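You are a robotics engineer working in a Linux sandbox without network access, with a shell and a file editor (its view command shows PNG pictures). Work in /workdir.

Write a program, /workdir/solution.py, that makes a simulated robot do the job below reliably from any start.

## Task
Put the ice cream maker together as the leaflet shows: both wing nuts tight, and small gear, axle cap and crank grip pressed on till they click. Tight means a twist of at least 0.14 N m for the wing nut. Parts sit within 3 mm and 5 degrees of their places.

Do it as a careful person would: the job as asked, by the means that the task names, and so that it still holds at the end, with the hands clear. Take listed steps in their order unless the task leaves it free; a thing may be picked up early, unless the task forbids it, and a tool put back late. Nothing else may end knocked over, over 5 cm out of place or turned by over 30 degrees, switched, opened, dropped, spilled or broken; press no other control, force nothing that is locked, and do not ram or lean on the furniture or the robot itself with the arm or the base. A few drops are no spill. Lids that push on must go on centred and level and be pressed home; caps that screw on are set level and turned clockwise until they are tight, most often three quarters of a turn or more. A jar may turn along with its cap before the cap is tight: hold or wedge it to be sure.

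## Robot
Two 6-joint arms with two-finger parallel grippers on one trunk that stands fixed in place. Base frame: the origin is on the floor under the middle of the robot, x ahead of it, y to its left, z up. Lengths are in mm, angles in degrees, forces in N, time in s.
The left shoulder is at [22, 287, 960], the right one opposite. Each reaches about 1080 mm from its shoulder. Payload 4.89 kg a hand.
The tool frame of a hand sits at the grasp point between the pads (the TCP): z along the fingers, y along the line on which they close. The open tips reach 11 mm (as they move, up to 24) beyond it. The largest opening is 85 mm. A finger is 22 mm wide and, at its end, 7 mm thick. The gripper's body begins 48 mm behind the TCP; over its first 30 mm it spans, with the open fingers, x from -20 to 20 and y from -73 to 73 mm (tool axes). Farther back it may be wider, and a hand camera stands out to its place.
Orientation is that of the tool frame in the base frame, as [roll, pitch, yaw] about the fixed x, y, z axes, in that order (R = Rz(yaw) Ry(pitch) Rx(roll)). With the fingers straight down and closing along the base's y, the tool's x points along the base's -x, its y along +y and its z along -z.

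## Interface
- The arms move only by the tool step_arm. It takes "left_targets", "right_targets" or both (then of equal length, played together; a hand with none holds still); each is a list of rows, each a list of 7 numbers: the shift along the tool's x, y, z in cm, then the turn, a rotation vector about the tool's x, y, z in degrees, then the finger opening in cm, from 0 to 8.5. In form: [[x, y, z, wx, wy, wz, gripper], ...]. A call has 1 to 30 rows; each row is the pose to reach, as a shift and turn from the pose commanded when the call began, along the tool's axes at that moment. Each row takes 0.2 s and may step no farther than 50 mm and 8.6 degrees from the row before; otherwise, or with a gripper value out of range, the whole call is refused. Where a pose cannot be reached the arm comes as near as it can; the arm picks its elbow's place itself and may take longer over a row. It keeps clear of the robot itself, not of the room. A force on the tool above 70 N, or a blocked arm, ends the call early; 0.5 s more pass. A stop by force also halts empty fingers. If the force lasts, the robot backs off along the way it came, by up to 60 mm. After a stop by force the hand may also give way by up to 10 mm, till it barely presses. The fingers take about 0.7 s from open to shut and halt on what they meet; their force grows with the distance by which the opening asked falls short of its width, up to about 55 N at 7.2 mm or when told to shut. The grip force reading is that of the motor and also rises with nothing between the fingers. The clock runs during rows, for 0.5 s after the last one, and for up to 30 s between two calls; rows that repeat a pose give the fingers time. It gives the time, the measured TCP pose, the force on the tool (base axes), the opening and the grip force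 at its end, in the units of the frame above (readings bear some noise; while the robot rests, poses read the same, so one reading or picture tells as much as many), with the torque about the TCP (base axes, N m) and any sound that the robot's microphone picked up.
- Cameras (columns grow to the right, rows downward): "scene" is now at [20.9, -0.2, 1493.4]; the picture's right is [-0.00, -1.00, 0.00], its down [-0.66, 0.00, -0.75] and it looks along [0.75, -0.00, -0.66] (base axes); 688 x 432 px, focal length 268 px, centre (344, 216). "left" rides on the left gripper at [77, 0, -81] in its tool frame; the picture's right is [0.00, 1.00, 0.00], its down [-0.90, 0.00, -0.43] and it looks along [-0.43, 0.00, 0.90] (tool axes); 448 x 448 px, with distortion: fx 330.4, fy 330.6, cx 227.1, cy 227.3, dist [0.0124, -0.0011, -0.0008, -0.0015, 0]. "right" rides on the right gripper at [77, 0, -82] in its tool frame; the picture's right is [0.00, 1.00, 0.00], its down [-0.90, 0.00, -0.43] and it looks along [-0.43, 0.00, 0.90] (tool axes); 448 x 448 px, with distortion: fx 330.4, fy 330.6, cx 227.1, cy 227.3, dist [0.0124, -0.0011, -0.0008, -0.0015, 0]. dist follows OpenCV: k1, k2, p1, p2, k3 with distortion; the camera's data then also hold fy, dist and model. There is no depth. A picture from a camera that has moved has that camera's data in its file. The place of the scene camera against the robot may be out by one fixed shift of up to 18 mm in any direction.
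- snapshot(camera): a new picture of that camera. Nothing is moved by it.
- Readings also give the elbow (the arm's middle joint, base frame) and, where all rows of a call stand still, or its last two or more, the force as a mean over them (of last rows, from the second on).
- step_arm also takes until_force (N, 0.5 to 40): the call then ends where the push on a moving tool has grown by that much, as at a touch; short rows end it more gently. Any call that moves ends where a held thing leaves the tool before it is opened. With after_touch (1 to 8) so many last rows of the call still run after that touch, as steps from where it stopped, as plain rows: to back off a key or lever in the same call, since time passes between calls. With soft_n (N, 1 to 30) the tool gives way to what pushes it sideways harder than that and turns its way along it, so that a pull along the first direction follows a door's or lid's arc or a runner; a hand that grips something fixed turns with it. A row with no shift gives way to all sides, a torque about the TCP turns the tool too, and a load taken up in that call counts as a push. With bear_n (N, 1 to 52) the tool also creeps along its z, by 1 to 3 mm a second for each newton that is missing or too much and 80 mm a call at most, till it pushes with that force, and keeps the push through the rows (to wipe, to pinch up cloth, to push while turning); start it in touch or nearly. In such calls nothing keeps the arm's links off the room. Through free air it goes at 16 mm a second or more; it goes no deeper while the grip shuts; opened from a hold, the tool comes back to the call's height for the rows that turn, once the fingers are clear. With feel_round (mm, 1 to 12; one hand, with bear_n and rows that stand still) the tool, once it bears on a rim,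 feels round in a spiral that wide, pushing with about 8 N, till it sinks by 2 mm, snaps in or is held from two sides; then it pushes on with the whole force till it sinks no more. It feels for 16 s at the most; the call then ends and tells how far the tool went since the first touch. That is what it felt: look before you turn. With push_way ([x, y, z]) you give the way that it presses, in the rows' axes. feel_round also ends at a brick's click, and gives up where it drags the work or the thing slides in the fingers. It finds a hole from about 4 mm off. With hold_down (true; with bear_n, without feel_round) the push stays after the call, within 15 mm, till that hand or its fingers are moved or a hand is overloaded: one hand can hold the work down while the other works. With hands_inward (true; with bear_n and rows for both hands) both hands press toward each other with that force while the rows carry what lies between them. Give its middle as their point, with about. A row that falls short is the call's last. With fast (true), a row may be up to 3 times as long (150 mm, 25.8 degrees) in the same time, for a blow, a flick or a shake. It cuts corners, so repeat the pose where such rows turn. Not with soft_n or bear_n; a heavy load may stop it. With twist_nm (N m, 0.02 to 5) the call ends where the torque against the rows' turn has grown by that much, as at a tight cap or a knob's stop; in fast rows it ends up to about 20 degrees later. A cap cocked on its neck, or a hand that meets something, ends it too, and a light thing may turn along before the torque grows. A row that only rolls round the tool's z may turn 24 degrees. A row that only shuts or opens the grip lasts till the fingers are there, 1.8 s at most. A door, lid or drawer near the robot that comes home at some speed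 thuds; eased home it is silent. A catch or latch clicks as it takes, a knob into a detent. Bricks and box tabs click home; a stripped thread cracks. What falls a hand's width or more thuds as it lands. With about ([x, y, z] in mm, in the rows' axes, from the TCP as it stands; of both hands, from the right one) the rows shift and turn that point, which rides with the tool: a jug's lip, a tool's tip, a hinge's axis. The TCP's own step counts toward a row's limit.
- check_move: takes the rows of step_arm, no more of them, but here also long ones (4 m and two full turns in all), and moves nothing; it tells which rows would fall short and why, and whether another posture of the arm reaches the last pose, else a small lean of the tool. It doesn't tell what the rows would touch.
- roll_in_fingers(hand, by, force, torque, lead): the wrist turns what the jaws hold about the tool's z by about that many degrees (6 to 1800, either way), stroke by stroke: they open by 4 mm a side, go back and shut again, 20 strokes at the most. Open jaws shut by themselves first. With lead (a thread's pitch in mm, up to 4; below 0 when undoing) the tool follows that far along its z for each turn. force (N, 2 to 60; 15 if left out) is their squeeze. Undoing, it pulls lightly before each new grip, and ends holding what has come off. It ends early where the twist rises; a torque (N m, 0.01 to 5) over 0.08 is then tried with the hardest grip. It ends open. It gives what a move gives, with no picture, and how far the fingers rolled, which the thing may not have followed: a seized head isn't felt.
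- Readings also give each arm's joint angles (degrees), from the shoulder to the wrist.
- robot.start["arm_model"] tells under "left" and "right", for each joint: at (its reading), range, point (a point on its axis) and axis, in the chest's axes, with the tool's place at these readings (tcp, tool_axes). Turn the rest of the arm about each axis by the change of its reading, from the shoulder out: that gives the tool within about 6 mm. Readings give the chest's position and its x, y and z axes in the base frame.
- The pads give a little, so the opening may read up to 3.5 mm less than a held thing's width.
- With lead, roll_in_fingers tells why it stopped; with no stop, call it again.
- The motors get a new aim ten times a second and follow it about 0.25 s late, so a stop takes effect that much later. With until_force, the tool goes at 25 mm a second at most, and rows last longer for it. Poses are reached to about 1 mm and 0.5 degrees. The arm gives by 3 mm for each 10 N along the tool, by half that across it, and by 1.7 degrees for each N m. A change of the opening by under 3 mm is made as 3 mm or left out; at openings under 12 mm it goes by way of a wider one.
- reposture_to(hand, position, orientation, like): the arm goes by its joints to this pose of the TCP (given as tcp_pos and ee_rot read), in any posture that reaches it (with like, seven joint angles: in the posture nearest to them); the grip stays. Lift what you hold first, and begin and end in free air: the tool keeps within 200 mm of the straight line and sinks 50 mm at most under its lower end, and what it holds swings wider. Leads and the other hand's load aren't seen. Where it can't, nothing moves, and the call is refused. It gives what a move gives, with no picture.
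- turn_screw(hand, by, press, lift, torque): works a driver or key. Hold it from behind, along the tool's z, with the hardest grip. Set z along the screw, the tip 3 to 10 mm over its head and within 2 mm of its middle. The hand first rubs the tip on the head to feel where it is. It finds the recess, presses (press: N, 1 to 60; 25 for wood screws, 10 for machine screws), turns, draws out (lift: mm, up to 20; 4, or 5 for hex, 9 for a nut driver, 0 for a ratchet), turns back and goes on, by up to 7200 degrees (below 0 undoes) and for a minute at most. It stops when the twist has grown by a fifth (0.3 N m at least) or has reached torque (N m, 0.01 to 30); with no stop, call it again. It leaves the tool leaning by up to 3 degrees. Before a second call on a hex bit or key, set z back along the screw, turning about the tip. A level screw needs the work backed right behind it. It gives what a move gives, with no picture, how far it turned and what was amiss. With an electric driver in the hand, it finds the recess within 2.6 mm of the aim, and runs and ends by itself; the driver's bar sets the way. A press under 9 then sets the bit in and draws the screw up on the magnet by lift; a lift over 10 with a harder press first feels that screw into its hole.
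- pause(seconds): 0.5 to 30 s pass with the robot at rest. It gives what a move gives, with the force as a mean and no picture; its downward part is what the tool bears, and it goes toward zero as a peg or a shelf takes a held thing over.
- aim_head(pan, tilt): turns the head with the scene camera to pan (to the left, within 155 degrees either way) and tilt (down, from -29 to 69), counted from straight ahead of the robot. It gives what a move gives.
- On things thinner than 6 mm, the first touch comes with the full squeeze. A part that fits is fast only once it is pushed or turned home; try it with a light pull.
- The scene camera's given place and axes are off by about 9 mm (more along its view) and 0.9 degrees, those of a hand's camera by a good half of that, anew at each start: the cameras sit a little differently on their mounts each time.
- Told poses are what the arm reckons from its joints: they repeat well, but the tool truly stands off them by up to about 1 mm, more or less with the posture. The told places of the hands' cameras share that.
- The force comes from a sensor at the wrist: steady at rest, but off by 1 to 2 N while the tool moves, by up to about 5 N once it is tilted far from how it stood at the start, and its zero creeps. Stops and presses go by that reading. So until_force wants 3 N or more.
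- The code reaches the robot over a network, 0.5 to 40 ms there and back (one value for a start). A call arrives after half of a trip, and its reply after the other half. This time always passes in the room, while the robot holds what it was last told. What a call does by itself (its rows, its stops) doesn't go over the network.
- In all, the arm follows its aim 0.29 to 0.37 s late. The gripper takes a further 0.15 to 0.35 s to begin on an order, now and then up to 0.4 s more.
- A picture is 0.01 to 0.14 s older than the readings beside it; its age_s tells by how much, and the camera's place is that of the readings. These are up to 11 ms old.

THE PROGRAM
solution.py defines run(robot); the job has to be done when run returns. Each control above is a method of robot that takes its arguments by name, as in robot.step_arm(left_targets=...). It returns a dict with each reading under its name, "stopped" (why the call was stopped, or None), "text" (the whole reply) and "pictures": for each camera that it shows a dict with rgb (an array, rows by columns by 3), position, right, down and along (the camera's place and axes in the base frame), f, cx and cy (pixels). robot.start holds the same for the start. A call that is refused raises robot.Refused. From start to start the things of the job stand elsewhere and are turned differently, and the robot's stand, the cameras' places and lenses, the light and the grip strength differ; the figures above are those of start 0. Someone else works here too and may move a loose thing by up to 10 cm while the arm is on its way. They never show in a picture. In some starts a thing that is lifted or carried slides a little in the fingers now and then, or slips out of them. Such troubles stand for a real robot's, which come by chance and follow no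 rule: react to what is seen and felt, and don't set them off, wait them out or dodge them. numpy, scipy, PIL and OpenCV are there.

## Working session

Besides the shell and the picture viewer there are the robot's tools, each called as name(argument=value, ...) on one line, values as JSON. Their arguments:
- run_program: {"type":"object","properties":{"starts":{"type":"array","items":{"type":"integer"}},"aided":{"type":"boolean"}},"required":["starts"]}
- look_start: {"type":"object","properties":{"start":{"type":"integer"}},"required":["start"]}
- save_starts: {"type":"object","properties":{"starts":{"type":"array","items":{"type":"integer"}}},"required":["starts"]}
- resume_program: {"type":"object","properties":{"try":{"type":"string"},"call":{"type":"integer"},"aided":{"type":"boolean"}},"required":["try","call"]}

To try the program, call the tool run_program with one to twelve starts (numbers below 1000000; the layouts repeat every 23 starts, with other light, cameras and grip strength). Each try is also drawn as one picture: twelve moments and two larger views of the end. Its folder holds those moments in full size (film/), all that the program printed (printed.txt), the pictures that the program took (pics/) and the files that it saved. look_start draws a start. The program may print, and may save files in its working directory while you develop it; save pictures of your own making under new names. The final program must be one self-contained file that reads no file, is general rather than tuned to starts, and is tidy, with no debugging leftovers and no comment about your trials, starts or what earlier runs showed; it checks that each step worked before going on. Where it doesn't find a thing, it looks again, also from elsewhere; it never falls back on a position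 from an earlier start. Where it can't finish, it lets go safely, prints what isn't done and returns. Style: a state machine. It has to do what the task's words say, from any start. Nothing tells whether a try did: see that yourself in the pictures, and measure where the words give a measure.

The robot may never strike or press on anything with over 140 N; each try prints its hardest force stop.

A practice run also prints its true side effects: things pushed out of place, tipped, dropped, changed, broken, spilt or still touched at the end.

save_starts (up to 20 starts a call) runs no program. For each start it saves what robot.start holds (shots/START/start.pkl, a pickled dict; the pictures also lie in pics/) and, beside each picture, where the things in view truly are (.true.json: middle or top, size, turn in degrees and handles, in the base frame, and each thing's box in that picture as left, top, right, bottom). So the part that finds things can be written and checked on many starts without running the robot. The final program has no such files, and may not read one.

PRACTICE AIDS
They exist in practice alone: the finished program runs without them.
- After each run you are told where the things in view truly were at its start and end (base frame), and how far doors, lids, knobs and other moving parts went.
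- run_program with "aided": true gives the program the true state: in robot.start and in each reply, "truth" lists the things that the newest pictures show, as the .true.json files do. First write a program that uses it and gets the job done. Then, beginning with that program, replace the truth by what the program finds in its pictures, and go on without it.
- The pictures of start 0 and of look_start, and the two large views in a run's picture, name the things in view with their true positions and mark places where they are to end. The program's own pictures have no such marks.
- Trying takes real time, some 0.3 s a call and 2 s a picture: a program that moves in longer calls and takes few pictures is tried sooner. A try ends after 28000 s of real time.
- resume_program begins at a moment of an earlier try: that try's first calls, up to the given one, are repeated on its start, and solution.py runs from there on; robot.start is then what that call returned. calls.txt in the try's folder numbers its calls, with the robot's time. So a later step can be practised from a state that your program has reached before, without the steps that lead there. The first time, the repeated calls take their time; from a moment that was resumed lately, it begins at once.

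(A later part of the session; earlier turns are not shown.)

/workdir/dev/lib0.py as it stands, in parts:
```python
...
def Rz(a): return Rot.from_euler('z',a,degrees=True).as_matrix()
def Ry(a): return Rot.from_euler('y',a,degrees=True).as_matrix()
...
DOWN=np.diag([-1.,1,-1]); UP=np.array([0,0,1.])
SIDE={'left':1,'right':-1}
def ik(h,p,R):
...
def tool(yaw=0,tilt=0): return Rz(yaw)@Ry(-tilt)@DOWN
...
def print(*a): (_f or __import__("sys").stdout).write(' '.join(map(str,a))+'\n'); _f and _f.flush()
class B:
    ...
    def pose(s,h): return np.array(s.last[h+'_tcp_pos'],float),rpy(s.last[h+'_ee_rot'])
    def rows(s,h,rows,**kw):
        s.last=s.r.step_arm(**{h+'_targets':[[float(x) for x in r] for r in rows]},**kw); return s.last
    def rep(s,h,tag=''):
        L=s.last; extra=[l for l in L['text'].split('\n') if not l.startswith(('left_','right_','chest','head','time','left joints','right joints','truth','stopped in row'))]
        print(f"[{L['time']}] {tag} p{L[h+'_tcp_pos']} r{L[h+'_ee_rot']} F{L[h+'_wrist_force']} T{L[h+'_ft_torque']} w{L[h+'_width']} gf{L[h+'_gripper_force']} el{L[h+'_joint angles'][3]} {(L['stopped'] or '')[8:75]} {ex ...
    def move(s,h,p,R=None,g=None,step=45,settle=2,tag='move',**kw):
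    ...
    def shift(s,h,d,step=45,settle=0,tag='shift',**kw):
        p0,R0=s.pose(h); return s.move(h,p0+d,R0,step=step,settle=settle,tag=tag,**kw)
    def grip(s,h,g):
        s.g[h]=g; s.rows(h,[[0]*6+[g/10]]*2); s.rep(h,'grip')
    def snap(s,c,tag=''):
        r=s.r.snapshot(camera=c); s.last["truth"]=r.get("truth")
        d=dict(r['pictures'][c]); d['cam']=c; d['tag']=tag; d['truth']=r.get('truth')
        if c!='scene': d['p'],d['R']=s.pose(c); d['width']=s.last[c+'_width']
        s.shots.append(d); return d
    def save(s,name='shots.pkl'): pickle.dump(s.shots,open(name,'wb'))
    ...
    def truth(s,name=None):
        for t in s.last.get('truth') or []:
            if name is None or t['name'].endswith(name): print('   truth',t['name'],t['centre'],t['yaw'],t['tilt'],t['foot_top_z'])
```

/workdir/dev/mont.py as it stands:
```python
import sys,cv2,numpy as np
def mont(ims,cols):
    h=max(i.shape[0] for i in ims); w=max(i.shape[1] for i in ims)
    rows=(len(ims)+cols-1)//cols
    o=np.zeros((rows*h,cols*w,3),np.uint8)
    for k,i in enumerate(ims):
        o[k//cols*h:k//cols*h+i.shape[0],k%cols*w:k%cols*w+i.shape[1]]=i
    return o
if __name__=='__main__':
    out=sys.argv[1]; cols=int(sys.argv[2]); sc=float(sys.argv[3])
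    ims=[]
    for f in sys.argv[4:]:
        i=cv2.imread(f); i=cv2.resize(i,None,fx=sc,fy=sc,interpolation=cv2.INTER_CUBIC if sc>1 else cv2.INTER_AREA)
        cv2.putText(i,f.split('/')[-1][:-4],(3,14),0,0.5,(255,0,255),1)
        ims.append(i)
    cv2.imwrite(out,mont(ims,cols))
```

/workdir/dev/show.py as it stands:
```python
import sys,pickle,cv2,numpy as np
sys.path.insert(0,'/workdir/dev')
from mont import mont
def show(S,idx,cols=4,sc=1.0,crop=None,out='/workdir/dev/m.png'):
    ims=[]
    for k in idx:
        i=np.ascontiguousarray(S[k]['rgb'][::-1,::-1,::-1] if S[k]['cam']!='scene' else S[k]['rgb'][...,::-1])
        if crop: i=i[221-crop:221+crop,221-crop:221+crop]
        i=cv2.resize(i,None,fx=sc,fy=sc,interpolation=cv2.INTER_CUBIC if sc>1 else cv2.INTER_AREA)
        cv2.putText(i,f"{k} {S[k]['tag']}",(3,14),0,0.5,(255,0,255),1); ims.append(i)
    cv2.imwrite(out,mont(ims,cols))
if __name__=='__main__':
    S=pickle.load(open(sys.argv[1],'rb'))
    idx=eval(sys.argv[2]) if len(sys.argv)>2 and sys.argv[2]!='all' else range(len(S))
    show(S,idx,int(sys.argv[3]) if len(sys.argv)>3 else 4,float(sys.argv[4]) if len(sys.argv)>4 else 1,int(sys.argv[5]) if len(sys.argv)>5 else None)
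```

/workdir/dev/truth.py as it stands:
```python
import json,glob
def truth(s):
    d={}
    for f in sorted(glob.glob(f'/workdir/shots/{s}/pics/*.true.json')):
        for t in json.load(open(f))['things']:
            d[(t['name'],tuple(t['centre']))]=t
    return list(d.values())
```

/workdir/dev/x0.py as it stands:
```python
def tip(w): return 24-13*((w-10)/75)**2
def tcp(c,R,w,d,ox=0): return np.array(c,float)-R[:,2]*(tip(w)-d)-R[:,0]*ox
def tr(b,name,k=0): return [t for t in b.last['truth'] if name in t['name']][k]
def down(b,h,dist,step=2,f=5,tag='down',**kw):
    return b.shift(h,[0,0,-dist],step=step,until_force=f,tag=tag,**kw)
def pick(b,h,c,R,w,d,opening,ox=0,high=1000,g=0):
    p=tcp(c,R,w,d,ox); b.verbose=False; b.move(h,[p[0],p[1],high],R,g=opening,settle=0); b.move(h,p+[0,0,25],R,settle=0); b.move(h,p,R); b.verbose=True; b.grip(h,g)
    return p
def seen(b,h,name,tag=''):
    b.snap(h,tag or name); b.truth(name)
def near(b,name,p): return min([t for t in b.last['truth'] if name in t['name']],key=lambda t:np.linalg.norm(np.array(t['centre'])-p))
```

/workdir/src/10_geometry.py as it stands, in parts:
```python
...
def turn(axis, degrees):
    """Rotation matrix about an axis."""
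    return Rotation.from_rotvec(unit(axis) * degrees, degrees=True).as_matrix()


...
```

```bash
cd /workdir; grep -n " 211.4" runs/010_start27/calls.txt
cat > /tmp/e.py <<'EOF'
def tighten(b,h,n,step=6):
    for k in range(n):
        b.rows(h,[[0,0,0,0,0,step*(i+1)/2,0] for i in range(2)]+[[0,0,0,0,0,step,0]]*2); b.rep(h,'slow')
        T=b.last[h+'_ft_torque'][2]
        if T>0.1: seen(b,h,'nut'); b.truth('tub')
        if T>0.33: break
def run(robot):
    b=B(robot); h='left'
    try:
        b.snap(h); t=near(b,'nut',[840,73,885]); print(t)
        b.move(h,[840,73.5,902.5],tool(t['yaw'],0),g=44); b.grip(h,0)
        b.rows(h,[[0,0,0,0,0,4*(i+1),0] for i in range(30)],twist_nm=0.05); b.rep(h,'t.05')
        if not b.last['stopped']: b.rows(h,[[0,0,0,0,0,4*(i+1),0] for i in range(20)],twist_nm=0.05); b.rep(h,'t.05')
        seen(b,h,'nut'); b.truth('tub')
        tighten(b,h,7,4)
        b.grip(h,44)
        b.shift(h,[0,0,70]); b.verbose=False
        R=tool(-55,0); b.move(h,[727,87,960],R,g=21); b.snap(h,'lying'); t=near(b,'nut',[727,87,766]); print(t)
        hd=t['yaw']+270; a=Rz(hd)@[1,0,0]; R=tool(hd-180,0)
        c=np.array(t['centre'],float); c[2]=759+tip(21)
        b.move(h,c+[0,0,18],R); b.verbose=True; down(b,h,14,1.5,f=3); seen(b,h,'nut'); b.shift(h,[0,0,8]); b.grip(h,44); seen(b,h,'nut')
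        t=near(b,'nut',[727,87,766]); c=np.array(t['centre'])+a*3.8; c[2]=766; R=tool(hd-180,20)
        p=tcp(c,R,33,3.5,ox=3); b.move(h,p+[0,0,15],R,settle=0); b.move(h,p,R); b.grip(h,0); b.shift(h,[0,0,150]); seen(b,h,'nut')
        t=near(b,'nut',[727,87,900]); off=R.T@(np.array(t['centre'])-b.pose(h)[0]); print('off',off,R.T@(c-a*3.8-p))
        off=R.T@(c-a*3.8-p); tb=tr(b,'tub'); st=np.array(tb['centre'][:2])+73.5*(Rz(tb['yaw'])@[1,0,0])[:2]
        R2=tool(115,-70); q=np.array([*st,889+9+8])-R2@off
        b.move(h,[727,60,970],R,settle=0); b.move(h,q+[0,0,60],R2,settle=0); b.move(h,q,R2,settle=3); seen(b,h,'nut')
        down(b,h,20,2,f=4); seen(b,h,'nut'); b.grip(h,44); b.shift(h,[0,0,60]); seen(b,h,'nut'); b.move(h,[650,300,1000],DOWN)
        h='right'; b.move(h,[*st,960],tool(150,0),g=44); b.snap(h); t=near(b,'nut',[*st,890]); y=t['yaw']%180; y+=180*(y<45)
        b.move(h,[*st,910],tool(y,0))
        for k in range(4):
            tot=215 if k==0 else 190; m=9 if k==0 else 8
            b.rows(h,[[0]*6+[1.7]]+[[0,0,0,0,0,tot*(i+1)/m,1.7] for i in range(m)]+[[0,0,0,0,0,tot,4.4]]+[[0,0,0,0,0,tot-190*(i+1)/8,4.4] for i in range(8)],twist_nm=0.1); b.rep(h,'fork')
            if k%2: seen(b,h,'nut'); b.truth('tub')
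    finally:
        b.save()
EOF
cat dev/lib0.py dev/x0.py /tmp/e.py > solution.py; python - <<'EOF'
import re
s=open('/workdir/dev/truth.py').read()
s=s.replace("    return list(d.values())","""    T=list(d.values())
    b=[t for t in T if 'maker work board' in t['name']]
    if b and not any('tub' in t['name'] for t in T): T.append({'name':'ice cream maker tub','centre':[b[0]['centre'][0]+50,b[0]['centre'][1],824.],'yaw':-90.,'tilt':0,'foot_top_z':[759,889]})
    return T""")
open('/workdir/dev/truth.py','w').write(s)
EOF
python dev/mock.py 27; cat /tmp/mock/log.txt | grep -v truth | cut -c1-150 | tail -8
```

```text
144:144 211.4 s step_arm
MOCK unreachable left [840.  74. 902.] [  14.91942274   56.44386134   40.94618645   97.39004779   90.
 -178.08057726]
MOCK unreachable left [840.  74. 902.] [ 14.91942274  56.44386134  40.94618645  97.39004779  90.
 177.91942274]
MOCK unreachable right [840. -74. 910.] [  14.91942274   56.25648093   40.19964096   96.45612189   90.
 -176.19168837]
MOCK unreachable right [840. -74. 910.] [  14.91942274   56.25648093   40.19964096   96.45612189   90.
 -175.08057726]
MOCK unreachable right [840. -74. 910.] [  14.91942274   56.25648093   40.19964096   96.45612189   90.
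 -175.08057726]
MOCK unreachable right [840. -74. 910.] [  14.91942274   56.25648093   40.19964096   96.45612189   90.
 -175.08057726]
MOCK unreachable right [840. -74. 910.] [  14.91942274   56.25648093   40.19964096   96.45612189   90.
 -175.08057726]
MOCK unreachable right [840. -74. 910.] [  14.91942274   56.25648093   40.19964096   96.45612189   90.
 -175.08057726]
MOCK unreachable right [840. -74. 910.] [  14.91942274   56.25648093   40.19964096   96.45612189   90.
 -175.08057726]
MOCK unreachable right [840. -74. 910.] [  14.91942274   56.25648093   40.19964096   96.45612189   90.
 -175.08057726]
calls 48 time 90.0
[53.0] shift p[831.9,-56.2,953.6] r[-180.0,-70.0,-65.0] F[0.0,0.0,0.0] T[0.0,0.0,0.0] w44.0 gf0.2 el87.5  
[58.1] move p[650.0,300.0,1000.0] r[-180.0,-0.0,-180.0] F[0.0,0.0,0.0] T[0.0,0.0,0.0] w44.0 gf0.2 el87.5  
[63.4] move p[840.0,-73.5,960.0] r[180.0,0.0,-30.0] F[0.0,0.0,0.0] T[0.0,0.0,0.0] w44.0 gf0.0 el107.9  
[73.4] move p[840.0,-73.5,910.0] r[180.0,0.0,35.0] F[0.0,0.0,0.0] T[0.0,0.0,0.0] w44.0 gf0.0 el107.9  
[77.7] fork p[840.0,-73.5,910.0] r[180.0,0.0,10.0] F[0.0,0.0,0.0] T[0.0,0.0,0.0] w44.0 gf0.0 el107.9  
[81.8] fork p[840.0,-73.5,910.0] r[180.0,0.0,10.0] F[0.0,0.0,0.0] T[0.0,0.0,0.0] w44.0 gf0.0 el107.9  
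[85.9] fork p[840.0,-73.5,910.0] r[180.0,0.0,10.0] F[0.0,0.0,0.0] T[0.0,0.0,0.0] w44.0 gf0.0 el107.9  
[90.0] fork p[840.0,-73.5,910.0] r[180.0,0.0,10.0] F[0.0,0.0,0.0] T[0.0,0.0,0.0] w44.0 gf0.0 el107.9  
```

```bash
cd /workdir; sed -i "s/y+=180\*(y<45)/y-=180*(y>150)/; s/tot=215 if k==0 else 190; m=9 if k==0 else 8/tot=y+85 if k==0 else 190; m=10 if k==0 else 8/" /tmp/e.py; cat dev/lib0.py dev/x0.py /tmp/e.py > solution.py; python dev/mock.py 27
```

```text
MOCK unreachable left [840.  74. 902.] [  14.91942274   56.44386134   40.94618645   97.39004779   90.
 -178.08057726]
MOCK unreachable left [840.  74. 902.] [ 14.91942274  56.44386134  40.94618645  97.39004779  90.
 177.91942274]
calls 47 time 84.5
```

resume_program(try="010_start27", call=144, aided=true)

```text
start 27: the program ran to its end; ended at 300 s after 49 calls; force stops 0; side effects: none; picture: runs/011_start27/film.png
truly, at the start (base frame, mm): cream can middle [837.0, 172.0, 798.0], turned 26.0 degrees; dasher middle [725.0, 170.0, 820.0], turned -90.0 degrees; can cover middle [870.0, 290.0, 770.0], turned -90.0 degrees; gear bridge middle [861.0, -230.0, 786.0], turned -90.0 degrees; flanged bush middle [791.0, 411.0, 767.0], turned 78.0 degrees; wheel spacer middle [882.0, 378.0, 763.0], turned 116.0 degrees; crank wheel middle [715.0, -180.0, 774.0], turned -90.0 degrees; wing nut middle [728.0, 88.0, 766.0], turned -145.0 degrees; wing nut middle [644.0, 173.0, 768.0], turned -49.0 degrees; small gear middle [833.0, -382.0, 764.0], turned -162.0 degrees; axle cap middle [680.0, -285.0, 767.0], turned -90.0 degrees; crank grip middle [700.0, -329.0, 770.0], turned 176.0 degrees; ice cream maker work board middle [790.0, 0.0, 774.0], turned -90.0 degrees
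truly, at the end (base frame, mm): cream can middle [839.0, 0.0, 810.0], turned 23.0 degrees; dasher middle [839.0, 0.0, 835.0], turned -90.0 degrees; can cover middle [840.0, 0.0, 854.0], turned -90.0 degrees; gear bridge middle [861.0, 0.0, 886.0], turned -90.0 degrees; flanged bush middle [791.0, 411.0, 767.0], turned 78.0 degrees; wheel spacer middle [882.0, 378.0, 763.0], turned 116.0 degrees; crank wheel middle [715.0, -180.0, 774.0], turned -90.0 degrees; wing nut middle [840.0, 74.0, 885.0], turned -94.0 degrees; small gear middle [833.0, -382.0, 764.0], turned -162.0 degrees; axle cap middle [680.0, -285.0, 767.0], turned -90.0 degrees; crank grip middle [700.0, -334.0, 770.0], turned -106.0 degrees; ice cream maker tub middle [840.0, 1.0, 824.0], turned -90.0 degrees; ice cream maker work board middle [790.0, 0.0, 774.0], turned -90.0 degrees; ice cream maker leaflet middle [1117.0, -5.0, 883.0], turned -105.0 degrees; herb stand work board middle [875.0, 0.0, 513.0], turned -90.0 degrees
```

```bash
cd /workdir; cat runs/011_start27/log.txt | cut -c1-230
```

```text
{'name': 'wing nut', 'centre': [840.0, 74.0, 885.0], 'size': [33.0, 14.0, 18.0], 'yaw': 55.0, 'tilt': 0, 'foot_top_z': [876.0, 894.0]}
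[213.1] move p[840.3,74.2,903.3] r[-179.6,0.1,-124.9] F[-0.1,-0.1,0.6] T[0.03,-0.03,-0.01] w44.4 gf0.2 el41.6  
[214.8] grip p[840.2,74.3,903.2] r[-179.7,0.1,-125.0] F[-0.5,0.8,0.7] T[0.06,0.01,0.02] w14.1 gf54.4 el41.6  
[222.6] t.05 p[840.2,73.8,902.9] r[-179.9,0.2,115.1] F[-0.3,0.1,0.9] T[-0.02,-0.07,0.02] w14.1 gf54.8 el41.0  
[224.3] t.05 p[840.1,73.8,902.9] r[-180.0,0.3,99.0] F[-0.2,0.3,1.0] T[0.0,0.0,-0.07] w14.1 gf55.2 el41.2 in row 6 (left hand): the torque grew by the amount asked; the comm 
   truth wing nut [726.0, 87.0, 766.0] -145.0 90 [754.0, 777.0]
   truth wing nut [840.0, 74.0, 885.0] -81.0 0 [876.0, 894.0]
   truth ice cream maker tub [840.0, 1.0, 824.0] -90.0 0 [759.0, 889.0]
[225.7] slow p[840.1,73.8,902.9] r[-180.0,0.3,95.1] F[-1.3,-0.1,1.4] T[0.0,-0.11,0.05] w14.1 gf54.4 el41.2  
[227.2] slow p[840.1,73.8,902.9] r[-179.9,0.3,91.3] F[-0.3,0.2,0.8] T[-0.06,0.0,0.06] w14.1 gf54.5 el41.1  
[228.6] slow p[840.1,73.8,902.9] r[-179.9,0.3,87.4] F[0.1,-0.3,0.8] T[0.04,-0.07,0.12] w14.1 gf54.9 el41.0  
   truth wing nut [726.0, 87.0, 766.0] -145.0 90 [754.0, 777.0]
   truth wing nut [840.0, 74.0, 885.0] -92.0 0 [876.0, 894.0]
   truth ice cream maker tub [840.0, 1.0, 824.0] -90.0 0 [759.0, 889.0]
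[230.1] slow p[840.1,73.8,902.8] r[-179.9,0.3,83.2] F[-1.2,0.3,1.1] T[0.0,-0.13,0.12] w14.1 gf54.6 el41.0  
   truth wing nut [726.0, 87.0, 766.0] -145.0 90 [754.0, 777.0]
   truth wing nut [840.0, 74.0, 885.0] -94.0 0 [876.0, 894.0]
   truth ice cream maker tub [840.0, 1.0, 824.0] -90.0 0 [759.0, 889.0]
[231.5] slow p[840.1,73.8,902.8] r[-179.9,0.3,79.4] F[-1.0,-0.1,1.5] T[-0.01,0.01,0.08] w14.1 gf54.7 el41.0  
[233.0] slow p[840.1,73.8,902.8] r[-180.0,0.3,75.4] F[-0.7,0.0,1.0] T[0.08,-0.1,0.02] w13.7 gf54.6 el41.0  
[234.4] slow p[840.0,73.7,902.8] r[-180.0,0.3,71.3] F[-0.5,0.0,1.0] T[-0.05,0.05,-0.03] w13.7 gf54.6 el41.0  
[236.0] grip p[840.0,73.7,902.8] r[-180.0,0.3,71.2] F[-0.5,0.0,0.9] T[-0.01,-0.07,0.01] w44.0 gf0.0 el41.0  
[237.1] shift p[839.5,73.7,972.1] r[-180.0,0.3,71.3] F[-0.4,0.2,0.3] T[-0.02,-0.09,0.0] w44.0 gf0.0 el32.4  
{'name': 'wing nut', 'centre': [726.0, 87.0, 766.0], 'size': [33.0, 14.0, 18.0], 'yaw': -145.0, 'tilt': 90, 'foot_top_z': [754.0, 777.0]}
[244.0] down p[725.3,87.5,791.5] r[-179.9,0.0,124.8] F[-0.6,0.2,1.8] T[0.03,-0.05,-0.01] w21.1 gf0.0 el77.9 in row 10 (left hand): the force on the tool changed by as much as  
   truth wing nut [728.0, 88.0, 766.0] -145.0 90 [759.0, 773.0]
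[244.9] shift p[725.1,87.4,798.8] r[-179.9,0.1,124.8] F[-0.2,-0.1,0.5] T[0.03,-0.04,-0.02] w21.1 gf0.0 el77.7  
[246.3] grip p[725.1,87.4,798.9] r[-179.9,0.1,125.3] F[-0.4,0.1,0.5] T[0.01,-0.06,-0.01] w44.0 gf0.1 el77.7  
   truth wing nut [730.0, 89.0, 766.0] -145.0 90 [754.0, 777.0]
[247.6] move p[725.6,95.0,800.6] r[180.0,19.8,124.8] F[-0.6,0.0,0.6] T[0.04,-0.11,0.03] w44.0 gf0.0 el93.2  
[248.8] move p[725.7,95.0,785.3] r[-179.9,19.8,124.8] F[0.0,-0.1,0.7] T[0.08,-0.01,0.02] w44.0 gf0.1 el93.4  
[250.4] grip p[727.1,96.8,790.9] r[179.6,20.2,124.7] F[0.4,1.6,9.3] T[0.02,-0.27,0.05] w14.8 gf55.2 el93.6  
[251.9] shift p[727.2,95.4,934.8] r[-179.8,19.7,124.8] F[-0.4,0.1,0.3] T[0.03,-0.07,0.0] w13.3 gf55.2 el87.8  
   truth wing nut [732.0, 90.0, 917.0] 177.0 107 [897.0, 937.0]
   truth wing nut [840.0, 74.0, 885.0] -94.0 0 [876.0, 894.0]
off [-0.65582817  0.83461706 19.18106628] [-5.70831959e-01 -7.04131141e-14  2.05770988e+01]
[252.9] move p[727.3,60.5,970.7] r[179.7,20.1,125.2] F[-0.5,0.3,0.4] T[-0.04,-0.07,0.01] w13.3 gf54.5 el83.1  
[259.0] move p[831.1,-55.7,973.7] r[179.1,-70.4,-64.4] F[-1.3,2.0,0.4] T[-0.06,-0.05,0.11] w13.3 gf54.9 el71.6  
[260.6] move p[832.1,-54.7,913.7] r[179.7,-69.9,-64.5] F[-2.0,1.5,0.3] T[-0.03,-0.12,0.23] w13.3 gf55.1 el71.4  
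   truth wing nut [839.0, -71.0, 906.0] 93.0 17 [893.0, 920.0]
[262.5] down p[832.1,-54.6,906.7] r[179.7,-69.9,-64.5] F[-0.8,1.8,1.4] T[0.0,-0.05,0.11] w13.3 gf54.9 el71.3 in row 6 (left hand): the force on the tool changed by as much as w 
   truth wing nut [839.0, -71.0, 900.0] 93.0 17 [886.0, 913.0]
[264.4] grip p[832.1,-54.6,906.7] r[179.7,-69.9,-64.6] F[-1.4,1.6,0.9] T[0.01,-0.07,0.16] w44.0 gf0.0 el71.3  ['heard: thud']
[265.4] shift p[832.2,-54.7,966.9] r[179.7,-69.8,-64.5] F[-1.3,1.9,0.3] T[-0.08,-0.06,0.11] w44.0 gf0.0 el71.8  
   truth wing nut [793.0, -31.0, 780.0] 140.0 0 [771.0, 789.0]
[270.7] move p[650.3,300.4,999.6] r[-180.0,0.0,-179.9] F[-0.1,-0.2,1.1] T[0.02,-0.03,-0.02] w44.0 gf0.0 el93.1  
[276.1] move p[839.7,-71.9,959.4] r[179.7,-0.1,-30.2] F[0.4,-0.8,1.1] T[0.13,0.05,-0.01] w43.7 gf0.0 el33.5  
[277.6] move p[839.9,-73.0,910.9] r[-179.7,0.1,-39.8] F[0.5,0.4,1.3] T[-0.03,0.06,-0.01] w43.7 gf0.1 el40.4  
[283.6] fork p[840.6,-72.3,910.2] r[180.0,0.1,-74.4] F[0.3,1.2,1.2] T[-0.15,0.04,-0.01] w43.7 gf0.0 el39.9  
[288.8] fork p[840.7,-72.5,910.1] r[179.9,0.4,-74.6] F[0.0,0.6,1.7] T[-0.08,-0.01,-0.01] w44.0 gf0.0 el39.7  
   truth wing nut [793.0, -31.0, 780.0] 140.0 0 [771.0, 789.0]
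   truth ice cream maker tub [840.0, 1.0, 824.0] -90.0 0 [759.0, 889.0]
[294.1] fork p[840.5,-72.5,910.6] r[-179.9,0.1,-74.7] F[0.0,0.9,2.1] T[-0.13,0.01,-0.03] w44.0 gf0.1 el40.1  
[299.7] fork p[840.7,-72.7,910.7] r[179.9,0.4,-74.7] F[0.5,-0.1,1.0] T[0.02,0.07,0.0] w44.0 gf0.1 el39.8  
   truth wing nut [793.0, -31.0, 780.0] 140.0 0 [771.0, 789.0]
   truth ice cream maker tub [840.0, 1.0, 824.0] -90.0 0 [759.0, 889.0]
```

```bash
cd /workdir; grep -n " 237.1" runs/011_start27/calls.txt
cat >> dev/x0.py <<'EOF'
def fork(b,h,st,y,z,slow_after,hold=None):
    s=SIDE[h]; end=-85 if h=='right' else -125
    y=end+40+(y-end-40)%180
    b.verbose=False; b.move(h,[*st,z+50],tool(y,0),g=44); b.move(h,[*st,z],tool(y,0)); b.verbose=True
    for k in range(18):
        tot=y-end if k==0 else 190; m=int(np.ceil(tot/(23.9 if k<slow_after else 9.6)))
        b.rows(h,[[0]*6+[1.7]]+[[0,0,0,0,0,tot*(i+1)/m,1.7] for i in range(m)],twist_nm=0.07); b.rep(h,'fork')
        stop=b.last['stopped']
        if stop or k%4==1: seen(b,h,'nut'); b.truth('tub')
        if stop: return True
        b.rows(h,[[0,0,0,0,0,0,4.4]]+[[0,0,0,0,0,-190*(i+1)/8,4.4] for i in range(8)])
EOF
cat > /tmp/e.py <<'EOF'
def run(robot):
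    b=B(robot); h='left'; b.verbose=False
    try:
        b.move(h,[727,87,960],tool(-80,0),g=17); b.snap(h,'lying'); t=near(b,'nut',[727,87,766]); print(t)
        hd=t['yaw']+180; zn=Rz(hd+90)@[1,0,0]; xn=Rz(hd)@Ry(-21)@[1,0,0]; N=np.c_[xn,np.cross(zn,xn),zn]; o=np.array([726.3,86.8,766])-9*zn
        e=np.array([np.cos(np.radians(65)),0,np.sin(np.radians(65))]); n=np.array([e[2],0,-e[0]]); G=np.c_[e,n,[0,1,0]]; g=23.5*e+5.3*n+np.array([0,4-24.,0])
        R=N@G; p=o+N@g; print(p,ik(h,p,R))
        b.move(h,p-R[:,2]*60,R,settle=3); b.snap(h,'pre'); b.move(h,p-R[:,2]*15,R,settle=0); b.verbose=True; b.move(h,p,R); seen(b,h,'nut'); b.grip(h,0); b.shift(h,[0,0,130]); seen(b,h,'nut')
        if not 5<b.last['left_width']<11: return
        N2=Rz(-65)@Ry(22)@Rz(-90); R2=N2@G; q=np.array([760,290,759+2.6])-N2@g; print(R2.round(2),ik(h,q,R2))
        b.move(h,[760,250,900],R,settle=0); b.move(h,q+[0,0,100],R2,settle=0); b.move(h,q+[0,0,8],R2); seen(b,h,'nut'); down(b,h,14,2,f=3); seen(b,h,'nut')
        b.grip(h,16); b.shift(h,-R2[:,2]*25+[0,0,15]); b.shift(h,[0,0,70]); seen(b,h,'nut'); t=near(b,'nut',[760,290,766])
        if t['tilt']>10: return
        y=(t['yaw']+90)%180-90; R=tool(y,12); b.move(h,[760,290,880],R,g=26)
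        c=np.array([*t['centre'][:2],765.]); p=pick(b,h,c,R,14,2,26,high=850); off=R.T@(c-p)
        b.move(h,p+[0,0,190],R,settle=0); R=tool(-30,12); st=[840,-73]
        q=np.array([*st,889+6+8])-R@off
        b.move(h,q+[0,0,40],R,settle=0); b.move(h,q,R,settle=3); seen(b,h,'nut')
        down(b,h,24,2); seen(b,h,'nut'); b.grip(h,30); b.shift(h,[0,0,60]); seen(b,h,'nut')
        R=tool(-70,40); c=np.array([822,84,876.]); p=c-R[:,2]*24+R[:,0]*-11
        b.move(h,[700,250,1000],R,g=0,settle=0)
        h='right'
        if fork(b,h,st,150,907.5,10):
            b.move('left',p+[0,0,15],R,settle=0); down(b,'left',20,2,f=4)
            b.rows('left',[[0]*7]*4,bear_n=10,hold_down=True,push_way=list(R.T@-UP)); b.rep('left','hold')
            for f in (0.15,0.25):
                b.rows(h,[[0,0,0,0,0,2.5*(i+1),1.7] for i in range(24)],twist_nm=f); b.rep(h,f'tight{f}'); seen(b,h,'nut'); b.truth('tub')
                b.rows(h,[[0,0,0,0,0,-6,1.7]]); b.rep(h,'ease')
            b.rep('left','held'); b.shift('left',[0,0,40])
        b.grip(h,44); b.shift(h,[0,0,60]); b.move(h,[650,-300,1020],DOWN); b.move('left',[700,300,1000],DOWN)
    finally:
        b.save()
EOF
cat dev/lib0.py dev/x0.py /tmp/e.py | sed 's/if not 5<b.last/if 0 and not 5<b.last/; s/if t\[.tilt.\]>10: return/pass/; s/if fork(b/if 1 or fork(b/' > solution.py; python dev/mock.py 27; grep -v truth /tmp/mock/log.txt | cut -c1-120 | head -20; cat dev/lib0.py dev/x0.py /tmp/e.py > solution.py
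```

```text
161:161 237.1 s step_arm
calls 49 time 70.5
{'name': 'wing nut', 'centre': [728.0, 88.0, 766.0], 'size': [33.0, 14.0, 18.0], 'yaw': -145.0, 'tilt': 90, 'foot_top_z'
[725.92808433  98.81856751 789.95214608] [ 20.92505062  45.15888157  87.34154233 144.63814581 107.26779062
 -60.92471546]
[7.0] move p[725.9,98.8,790.0] r[160.8,-8.7,101.5] F[0.0,0.0,0.0] T[0.0,0.0,0.0] w17.0 gf0.2 el87.5  
[7.9] grip p[725.9,98.8,790.0] r[160.8,-8.7,101.5] F[0.0,0.0,0.0] T[0.0,0.0,0.0] w0.0 gf0.2 el87.5  
[9.0] shift p[725.9,98.8,920.0] r[160.8,-8.7,101.5] F[0.0,0.0,0.0] T[0.0,0.0,0.0] w0.0 gf0.2 el87.5  
[[-0.24 -0.89  0.39]
 [-0.49 -0.24 -0.84]
 [ 0.84 -0.39 -0.37]] [-18.675549    61.109362    97.32032902 173.68078431  22.84757754
  81.48164448]
[10.3] move p[760.0,250.0,900.0] r[160.8,-8.7,101.5] F[0.0,0.0,0.0] T[0.0,0.0,0.0] w0.0 gf0.2 el87.5  
[16.4] move p[778.2,285.9,836.4] r[-133.7,-57.2,-116.2] F[0.0,0.0,0.0] T[0.0,0.0,0.0] w0.0 gf0.2 el87.5  
[17.9] move p[778.2,285.9,744.4] r[-133.7,-57.2,-116.2] F[0.0,0.0,0.0] T[0.0,0.0,0.0] w0.0 gf0.2 el87.5  
[19.8] down p[778.2,285.9,730.4] r[-133.7,-57.2,-116.2] F[0.0,0.0,0.0] T[0.0,0.0,0.0] w0.0 gf0.2 el87.5  
[20.7] grip p[778.2,285.9,730.4] r[-133.7,-57.2,-116.2] F[0.0,0.0,0.0] T[0.0,0.0,0.0] w16.0 gf0.2 el87.5  
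[21.4] shift p[768.4,306.9,754.8] r[-133.7,-57.2,-116.2] F[0.0,0.0,0.0] T[0.0,0.0,0.0] w16.0 gf0.2 el87.5  
[22.3] shift p[768.4,306.9,824.8] r[-133.7,-57.2,-116.2] F[0.0,0.0,0.0] T[0.0,0.0,0.0] w16.0 gf0.2 el87.5  
[27.6] move p[760.0,290.0,880.0] r[-180.0,12.0,131.0] F[0.0,0.0,0.0] T[0.0,0.0,0.0] w26.0 gf0.2 el87.5  
[31.6] grip p[641.0,176.4,786.5] r[-180.0,12.0,131.0] F[0.0,0.0,0.0] T[0.0,0.0,0.0] w0.0 gf0.2 el87.5  
[33.1] move p[641.0,176.4,976.5] r[-180.0,12.0,131.0] F[0.0,0.0,0.0] T[0.0,0.0,0.0] w0.0 gf0.2 el87.5  
```

```bash
cd /workdir; sed -i 's/759+2.6\])-N2@g/759+2.6])+N2@g/' /tmp/e.py; cat dev/lib0.py dev/x0.py /tmp/e.py | sed 's/if not 5<b.last/if 0 and not 5<b.last/; s/if t\[.tilt.\]>10: return/pass/; s/if fork(b/if 1 or fork(b/' > solution.py; python dev/mock.py 27; grep -v truth /tmp/mock/log.txt | cut -c1-120 | tail -n +9; cat dev/lib0.py dev/x0.py /tmp/e.py > solution.py
```

```text
calls 49 time 70.5
 [ 0.84 -0.39 -0.37]] [-20.59806555  51.75709293 106.58219186 169.09556948  22.41461324
  76.61233927]
[10.3] move p[760.0,250.0,900.0] r[160.8,-8.7,101.5] F[0.0,0.0,0.0] T[0.0,0.0,0.0] w0.0 gf0.2 el87.5  
[16.4] move p[741.8,294.1,886.8] r[-133.7,-57.2,-116.2] F[0.0,0.0,0.0] T[0.0,0.0,0.0] w0.0 gf0.2 el87.5  
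[17.9] move p[741.8,294.1,794.8] r[-133.7,-57.2,-116.2] F[0.0,0.0,0.0] T[0.0,0.0,0.0] w0.0 gf0.2 el87.5  
[19.8] down p[741.8,294.1,780.8] r[-133.7,-57.2,-116.2] F[0.0,0.0,0.0] T[0.0,0.0,0.0] w0.0 gf0.2 el87.5  
[20.7] grip p[741.8,294.1,780.8] r[-133.7,-57.2,-116.2] F[0.0,0.0,0.0] T[0.0,0.0,0.0] w16.0 gf0.2 el87.5  
[21.4] shift p[732.0,315.1,805.2] r[-133.7,-57.2,-116.2] F[0.0,0.0,0.0] T[0.0,0.0,0.0] w16.0 gf0.2 el87.5  
[22.3] shift p[732.0,315.1,875.2] r[-133.7,-57.2,-116.2] F[0.0,0.0,0.0] T[0.0,0.0,0.0] w16.0 gf0.2 el87.5  
[27.6] move p[760.0,290.0,880.0] r[-180.0,12.0,131.0] F[0.0,0.0,0.0] T[0.0,0.0,0.0] w26.0 gf0.2 el87.5  
[31.6] grip p[641.0,176.4,786.5] r[-180.0,12.0,131.0] F[0.0,0.0,0.0] T[0.0,0.0,0.0] w0.0 gf0.2 el87.5  
[33.1] move p[641.0,176.4,976.5] r[-180.0,12.0,131.0] F[0.0,0.0,0.0] T[0.0,0.0,0.0] w0.0 gf0.2 el87.5  
[35.2] move p[836.0,-70.7,964.5] r[-180.0,12.0,150.0] F[0.0,0.0,0.0] T[0.0,0.0,0.0] w0.0 gf0.2 el87.5  
[36.5] move p[836.0,-70.7,924.5] r[-180.0,12.0,150.0] F[0.0,0.0,0.0] T[0.0,0.0,0.0] w0.0 gf0.2 el87.5  
[39.4] down p[836.0,-70.7,900.5] r[-180.0,12.0,150.0] F[0.0,0.0,0.0] T[0.0,0.0,0.0] w0.0 gf0.2 el87.5  
[40.3] grip p[836.0,-70.7,900.5] r[-180.0,12.0,150.0] F[0.0,0.0,0.0] T[0.0,0.0,0.0] w30.0 gf0.2 el87.5  
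[41.2] shift p[836.0,-70.7,960.5] r[-180.0,12.0,150.0] F[0.0,0.0,0.0] T[0.0,0.0,0.0] w30.0 gf0.2 el87.5  
[43.3] move p[700.0,250.0,1000.0] r[180.0,40.0,110.0] F[0.0,0.0,0.0] T[0.0,0.0,0.0] w0.0 gf0.2 el87.5  
[44.8] move p[819.6,90.6,916.5] r[180.0,40.0,110.0] F[0.0,0.0,0.0] T[0.0,0.0,0.0] w0.0 gf0.2 el87.5  
[47.3] down p[819.6,90.6,896.5] r[180.0,40.0,110.0] F[0.0,0.0,0.0] T[0.0,0.0,0.0] w0.0 gf0.2 el87.5  
[48.6] hold p[819.6,90.6,896.5] r[180.0,40.0,110.0] F[0.0,0.0,0.0] T[0.0,0.0,0.0] w0.0 gf0.2 el87.5  
[53.9] tight0.15 p[522.2,-309.9,1042.3] r[179.9,-0.1,119.8] F[0.0,0.0,0.0] T[0.0,0.0,0.0] w17.0 gf0.0 el107.9  
[54.6] ease p[522.2,-309.9,1042.3] r[179.9,-0.1,125.8] F[0.0,0.0,0.0] T[0.0,0.0,0.0] w17.0 gf0.0 el107.9  
[59.9] tight0.25 p[522.2,-309.9,1042.3] r[-180.0,-0.1,65.8] F[0.0,0.0,0.0] T[0.0,0.0,0.0] w17.0 gf0.0 el107.9  
[60.6] ease p[522.2,-309.9,1042.3] r[180.0,-0.1,71.8] F[0.0,0.0,0.0] T[0.0,0.0,0.0] w17.0 gf0.0 el107.9  
[60.6] held p[819.6,90.6,896.5] r[180.0,40.0,110.0] F[0.0,0.0,0.0] T[0.0,0.0,0.0] w0.0 gf0.2 el87.5  
[61.3] shift p[819.6,90.6,936.5] r[180.0,40.0,110.0] F[0.0,0.0,0.0] T[0.0,0.0,0.0] w0.0 gf0.2 el87.5  
[62.2] grip p[522.2,-309.9,1042.3] r[180.0,-0.1,71.8] F[0.0,0.0,0.0] T[0.0,0.0,0.0] w44.0 gf0.0 el107.9  
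[63.1] shift p[522.2,-309.9,1102.3] r[180.0,-0.1,71.8] F[0.0,0.0,0.0] T[0.0,0.0,0.0] w44.0 gf0.0 el107.9  
[67.2] move p[650.0,-300.0,1020.0] r[180.0,0.0,180.0] F[0.0,0.0,0.0] T[0.0,0.0,0.0] w44.0 gf0.0 el107.9  
[70.5] move p[700.0,300.0,1000.0] r[180.0,0.0,180.0] F[0.0,0.0,0.0] T[0.0,0.0,0.0] w0.0 gf0.2 el87.5  
```

resume_program(try="011_start27", call=161, aided=true)

```text
start 27: the program ran to its end; ended at 260 s after 20 calls; force stops 0; side effects: none; picture: runs/012_start27/film.png
truly, at the start (base frame, mm): cream can middle [837.0, 172.0, 798.0], turned 26.0 degrees; dasher middle [725.0, 170.0, 820.0], turned -90.0 degrees; can cover middle [870.0, 290.0, 770.0], turned -90.0 degrees; gear bridge middle [861.0, -230.0, 786.0], turned -90.0 degrees; flanged bush middle [791.0, 411.0, 767.0], turned 78.0 degrees; wheel spacer middle [882.0, 378.0, 763.0], turned 116.0 degrees; crank wheel middle [715.0, -180.0, 774.0], turned -90.0 degrees; wing nut middle [728.0, 88.0, 766.0], turned -145.0 degrees; wing nut middle [644.0, 173.0, 768.0], turned -49.0 degrees; small gear middle [833.0, -382.0, 764.0], turned -162.0 degrees; axle cap middle [680.0, -285.0, 767.0], turned -90.0 degrees; crank grip middle [700.0, -329.0, 770.0], turned 176.0 degrees; ice cream maker work board middle [790.0, 0.0, 774.0], turned -90.0 degrees
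truly, at the end (base frame, mm): cream can middle [839.0, 0.0, 810.0], turned 23.0 degrees; dasher middle [839.0, 0.0, 835.0], turned -90.0 degrees; can cover middle [840.0, 0.0, 854.0], turned -90.0 degrees; gear bridge middle [861.0, 0.0, 886.0], turned -90.0 degrees; crank wheel middle [715.0, -180.0, 774.0], turned -90.0 degrees; wing nut middle [744.0, 312.0, 765.0], turned 43.0 degrees; wing nut middle [840.0, 74.0, 885.0], turned -94.0 degrees; small gear middle [833.0, -382.0, 764.0], turned -162.0 degrees; axle cap middle [680.0, -285.0, 767.0], turned -90.0 degrees; crank grip middle [700.0, -334.0, 770.0], turned -106.0 degrees; ice cream maker tub middle [840.0, 1.0, 824.0], turned -90.0 degrees; ice cream maker work board middle [790.0, 0.0, 774.0], turned -90.0 degrees
```

```bash
cd /workdir; cat runs/012_start27/log.txt | cut -c1-230; python dev/show.py runs/012_start27/shots.pkl "range(12)" 4 1.0
```

```text
{'name': 'wing nut', 'centre': [726.0, 87.0, 766.0], 'size': [33.0, 14.0, 18.0], 'yaw': -145.0, 'tilt': 90, 'foot_top_z': [754.0, 777.0]}
[725.92808433  98.81856751 789.95214608] [ 20.92505062  45.15888157  87.34154233 144.63814581 107.26779062
 -60.92471546]
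[243.1] move p[726.2,98.7,789.4] r[160.8,-9.0,101.9] F[-0.2,0.0,0.1] T[0.01,-0.04,-0.01] w17.0 gf0.0 el87.1  
   truth wing nut [726.0, 87.0, 766.0] -145.0 90 [754.0, 777.0]
[244.6] grip p[726.2,98.7,789.4] r[160.8,-9.0,101.9] F[-0.1,0.1,0.2] T[0.0,-0.03,-0.01] w9.2 gf55.2 el87.1  
[245.8] shift p[725.6,99.2,919.6] r[160.9,-9.1,101.9] F[0.1,0.0,-0.4] T[0.03,-0.02,-0.02] w9.2 gf54.6 el82.6  
   truth wing nut [726.0, 87.0, 896.0] -145.0 90 [884.0, 908.0]
   truth wing nut [840.0, 74.0, 885.0] -94.0 0 [876.0, 894.0]
[[-0.24 -0.89  0.39]
 [-0.49 -0.24 -0.84]
 [ 0.84 -0.39 -0.37]] [-20.59806555  51.75709293 106.58219186 169.09556948  22.41461324
  76.61233927]
[247.3] move p[761.5,249.8,900.1] r[160.7,-8.6,101.3] F[-0.3,-0.2,0.1] T[0.04,-0.06,0.01] w9.2 gf54.5 el90.8  
[253.5] move p[740.8,294.1,886.5] r[-133.3,-57.4,-116.7] F[-1.6,1.4,0.8] T[0.03,-0.07,0.18] w9.2 gf54.0 el108.6  
[255.1] move p[741.9,294.8,794.2] r[-134.1,-57.1,-115.6] F[-1.3,2.9,1.4] T[0.01,-0.09,0.17] w9.2 gf54.9 el106.9  
   truth wing nut [761.0, 288.0, 778.0] 28.0 23 [766.0, 789.0]
[256.2] down p[741.8,294.9,794.1] r[-134.2,-57.1,-115.6] F[-1.6,1.9,0.4] T[-0.05,-0.1,0.2] w9.2 gf54.9 el106.9 in row 3 (left hand): the force on the tool changed by as much as w 
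   truth wing nut [761.0, 288.0, 777.0] 28.0 23 [766.0, 789.0]
[257.7] grip p[741.9,293.7,794.1] r[-134.2,-57.1,-115.6] F[-1.6,1.7,0.9] T[-0.01,-0.07,0.18] w15.9 gf0.1 el106.9  
[258.6] shift p[731.7,314.9,818.1] r[-134.1,-57.1,-115.7] F[-1.4,1.5,0.1] T[-0.09,-0.13,0.16] w15.9 gf0.0 el109.4  
[259.6] shift p[731.8,315.1,888.9] r[-134.2,-57.1,-115.5] F[-1.3,1.7,0.2] T[-0.11,-0.09,0.11] w15.9 gf0.0 el109.9  
   truth wing nut [744.0, 312.0, 765.0] 43.0 121 [754.0, 776.0]
   truth wing nut [840.0, 74.0, 885.0] -94.0 0 [876.0, 894.0]
Traceback (most recent call last):
  File "/workdir/dev/show.py", line 15, in <module>
    show(S,idx,int(sys.argv[3]) if len(sys.argv)>3 else 4,float(sys.argv[4]) if len(sys.argv)>4 else 1,int(sys.argv[5]) if len(sys.argv)>5 else None)
    ~~~~^^^^^^^^^^^^^^^^^^^^^^^^^^^^^^^^^^^^^^^^^^^^^^^^^^^^^^^^^^^^^^^^^^^^^^^^^^^^^^^^^^^^^^^^^^^^^^^^^^^^^^^^^^^^^^^^^^^^^^^^^^^^^^^^^^^^^^^^^^^^^
  File "/workdir/dev/show.py", line 7, in show
    i=np.ascontiguousarray(S[k]['rgb'][::-1,::-1,::-1] if S[k]['cam']!='scene' else S[k]['rgb'][...,::-1])
                                                          ~^^^
IndexError: list index out of range
```

```bash
cd /workdir; python dev/show.py runs/012_start27/shots.pkl all 4 1.0; tail -22 runs/012_start27/calls.txt
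```

```text
160 236.0 s step_arm
161 237.1 s step_arm
162 238.9 s step_arm
163 238.9 s snapshot
164 240.8 s step_arm
165 240.8 s snapshot
166 241.9 s step_arm
167 243.1 s step_arm
168 243.1 s snapshot
169 244.6 s step_arm
170 245.8 s step_arm
171 245.8 s snapshot
172 247.3 s step_arm
173 253.5 s step_arm
174 255.1 s step_arm
175 255.2 s snapshot
176 256.2 s step_arm
177 256.3 s snapshot
178 257.7 s step_arm
179 258.6 s step_arm
180 259.6 s step_arm
181 259.6 s snapshot
```

View /workdir/dev/m.png

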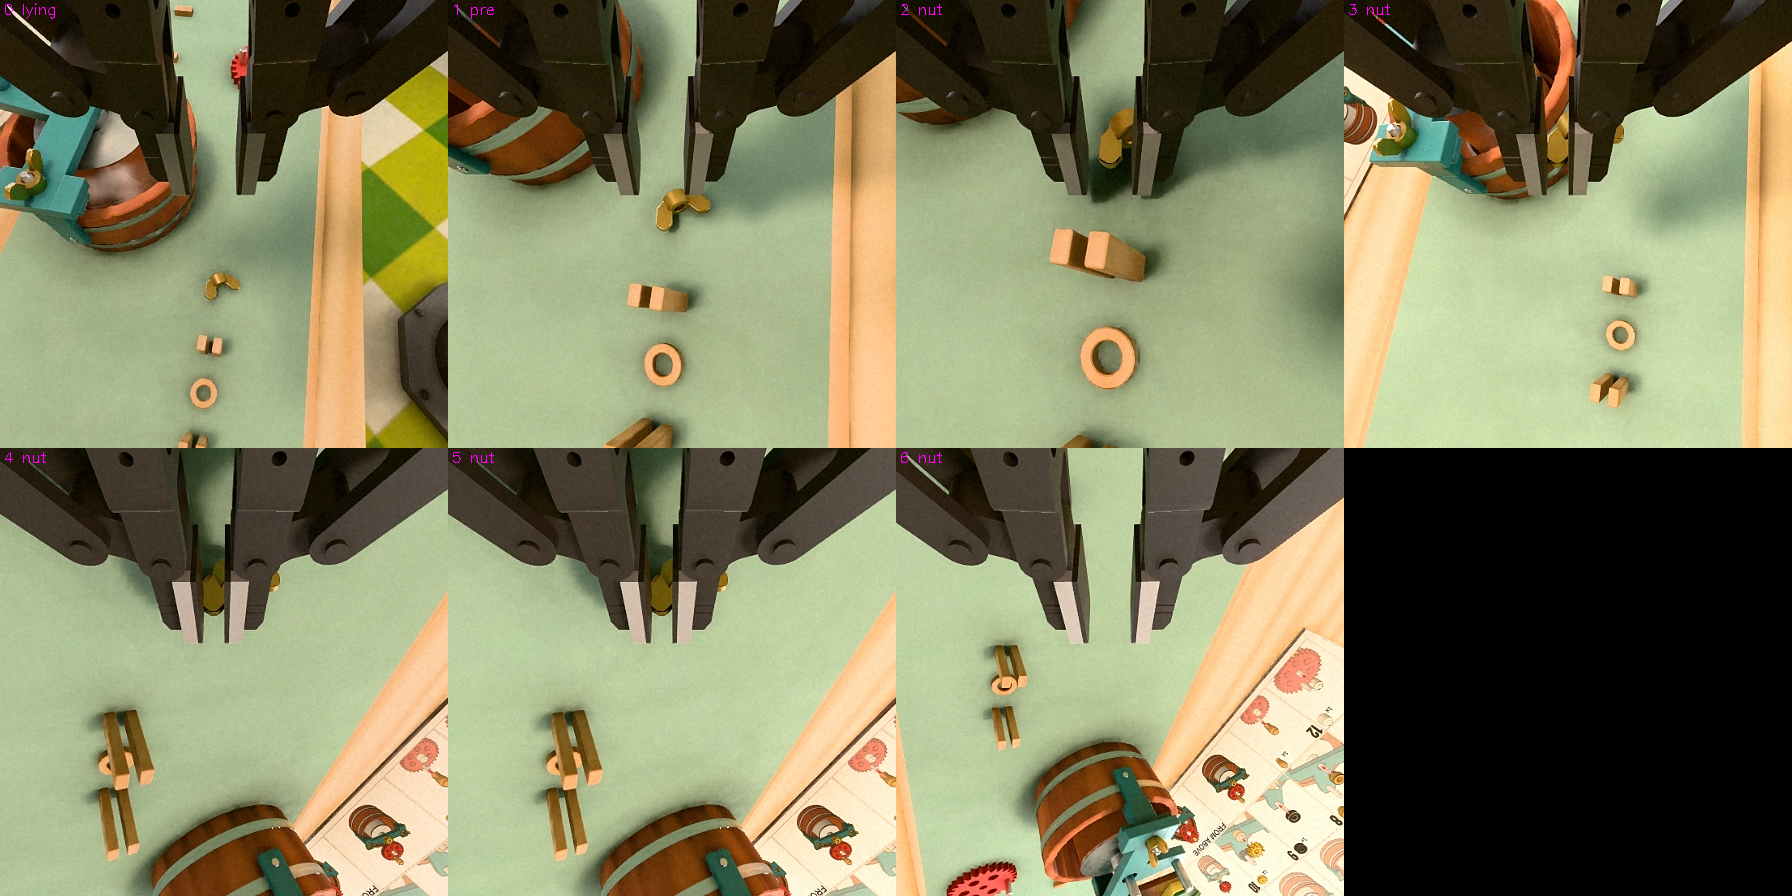

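```bash
cd /workdir; python - <<'EOF'
s=open('/tmp/e.py').read()
i=s.index("        b.move(h,[727,87,960]"); j=s.index("        e=np.array")
s=s[:i]+"        b.g[h]=0; b.verbose=True\n"+s[j:]
i=s.index("        R=N@G"); j=s.index("        N2=")
s=s[:i]+s[j:]
s=s.replace('760,290','825,230').replace('[760,250,900]','[770,230,920]')
open('/tmp/e.py','w').write(s)
EOF
cat dev/lib0.py dev/x0.py /tmp/e.py | sed 's/if t\[.tilt.\]>10: return/pass/; s/if fork(b/if 1 or fork(b/' > solution.py; python dev/mock.py 27; cat dev/lib0.py dev/x0.py /tmp/e.py > solution.py
```

```text
Traceback (most recent call last):
  File "/workdir/dev/mock.py", line 31, in <module>
    runpy.run_path('/workdir/solution.py')['run'](m); print('calls',m.n,'time',m.st['time'])
    ~~~~~~~~~~~~~~~~~~~~~~~~~~~~~~~~~~~~~~~~~~~~~^^^
  File "/workdir/solution.py", line 113, in run
    b.move(h,[770,230,920],R,settle=0); b.move(h,q+[0,0,100],R2,settle=0); b.move(h,q+[0,0,8],R2); seen(b,h,'nut'); down(b,h,14,2,f=3); seen(b,h,'nut')
                           ^
UnboundLocalError: cannot access local variable 'R' where it is not associated with a value
```

resume_program(try="012_start27", call=171, aided=true)

```text
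start 27: the program crashed; ended at 246 s after 0 calls; force stops 0; side effects: ic nut1 is still touched; picture: runs/013_start27/film.png
truly, at the start (base frame, mm): cream can middle [837.0, 172.0, 798.0], turned 26.0 degrees; dasher middle [725.0, 170.0, 820.0], turned -90.0 degrees; can cover middle [870.0, 290.0, 770.0], turned -90.0 degrees; gear bridge middle [861.0, -230.0, 786.0], turned -90.0 degrees; flanged bush middle [791.0, 411.0, 767.0], turned 78.0 degrees; wheel spacer middle [882.0, 378.0, 763.0], turned 116.0 degrees; crank wheel middle [715.0, -180.0, 774.0], turned -90.0 degrees; wing nut middle [728.0, 88.0, 766.0], turned -145.0 degrees; wing nut middle [644.0, 173.0, 768.0], turned -49.0 degrees; small gear middle [833.0, -382.0, 764.0], turned -162.0 degrees; axle cap middle [680.0, -285.0, 767.0], turned -90.0 degrees; crank grip middle [700.0, -329.0, 770.0], turned 176.0 degrees; ice cream maker work board middle [790.0, 0.0, 774.0], turned -90.0 degrees
truly, at the end (base frame, mm): cream can middle [839.0, 0.0, 810.0], turned 23.0 degrees; can cover middle [840.0, 0.0, 854.0], turned -90.0 degrees; gear bridge middle [861.0, 0.0, 886.0], turned -90.0 degrees; wheel spacer middle [882.0, 378.0, 763.0], turned 116.0 degrees; crank wheel middle [715.0, -180.0, 774.0], turned -90.0 degrees; wing nut middle [726.0, 87.0, 896.0], turned -145.0 degrees; wing nut middle [840.0, 74.0, 885.0], turned -94.0 degrees; small gear middle [833.0, -382.0, 764.0], turned -162.0 degrees; axle cap middle [680.0, -285.0, 767.0], turned -90.0 degrees; crank grip middle [700.0, -334.0, 770.0], turned -106.0 degrees; ice cream maker tub middle [840.0, 1.0, 824.0], turned -90.0 degrees; ice cream maker work board middle [790.0, 0.0, 774.0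], turned -90.0 degrees; ice cream maker leaflet middle [1117.0, -5.0, 883.0], turned -105.0 degrees
Traceback (most recent call last):
  File "solution.py", line 113, in run
    b.move(h,[770,230,920],R,settle=0); b.move(h,q+[0,0,100],R2,settle=0); b.move(h,q+[0,0,8],R2); seen(b,h,'nut'); down(b,h,14,2,f=3); seen(b,h,'nut')
                           ^
UnboundLocalError: cannot access local variable 'R' where it is not associated with a value
```

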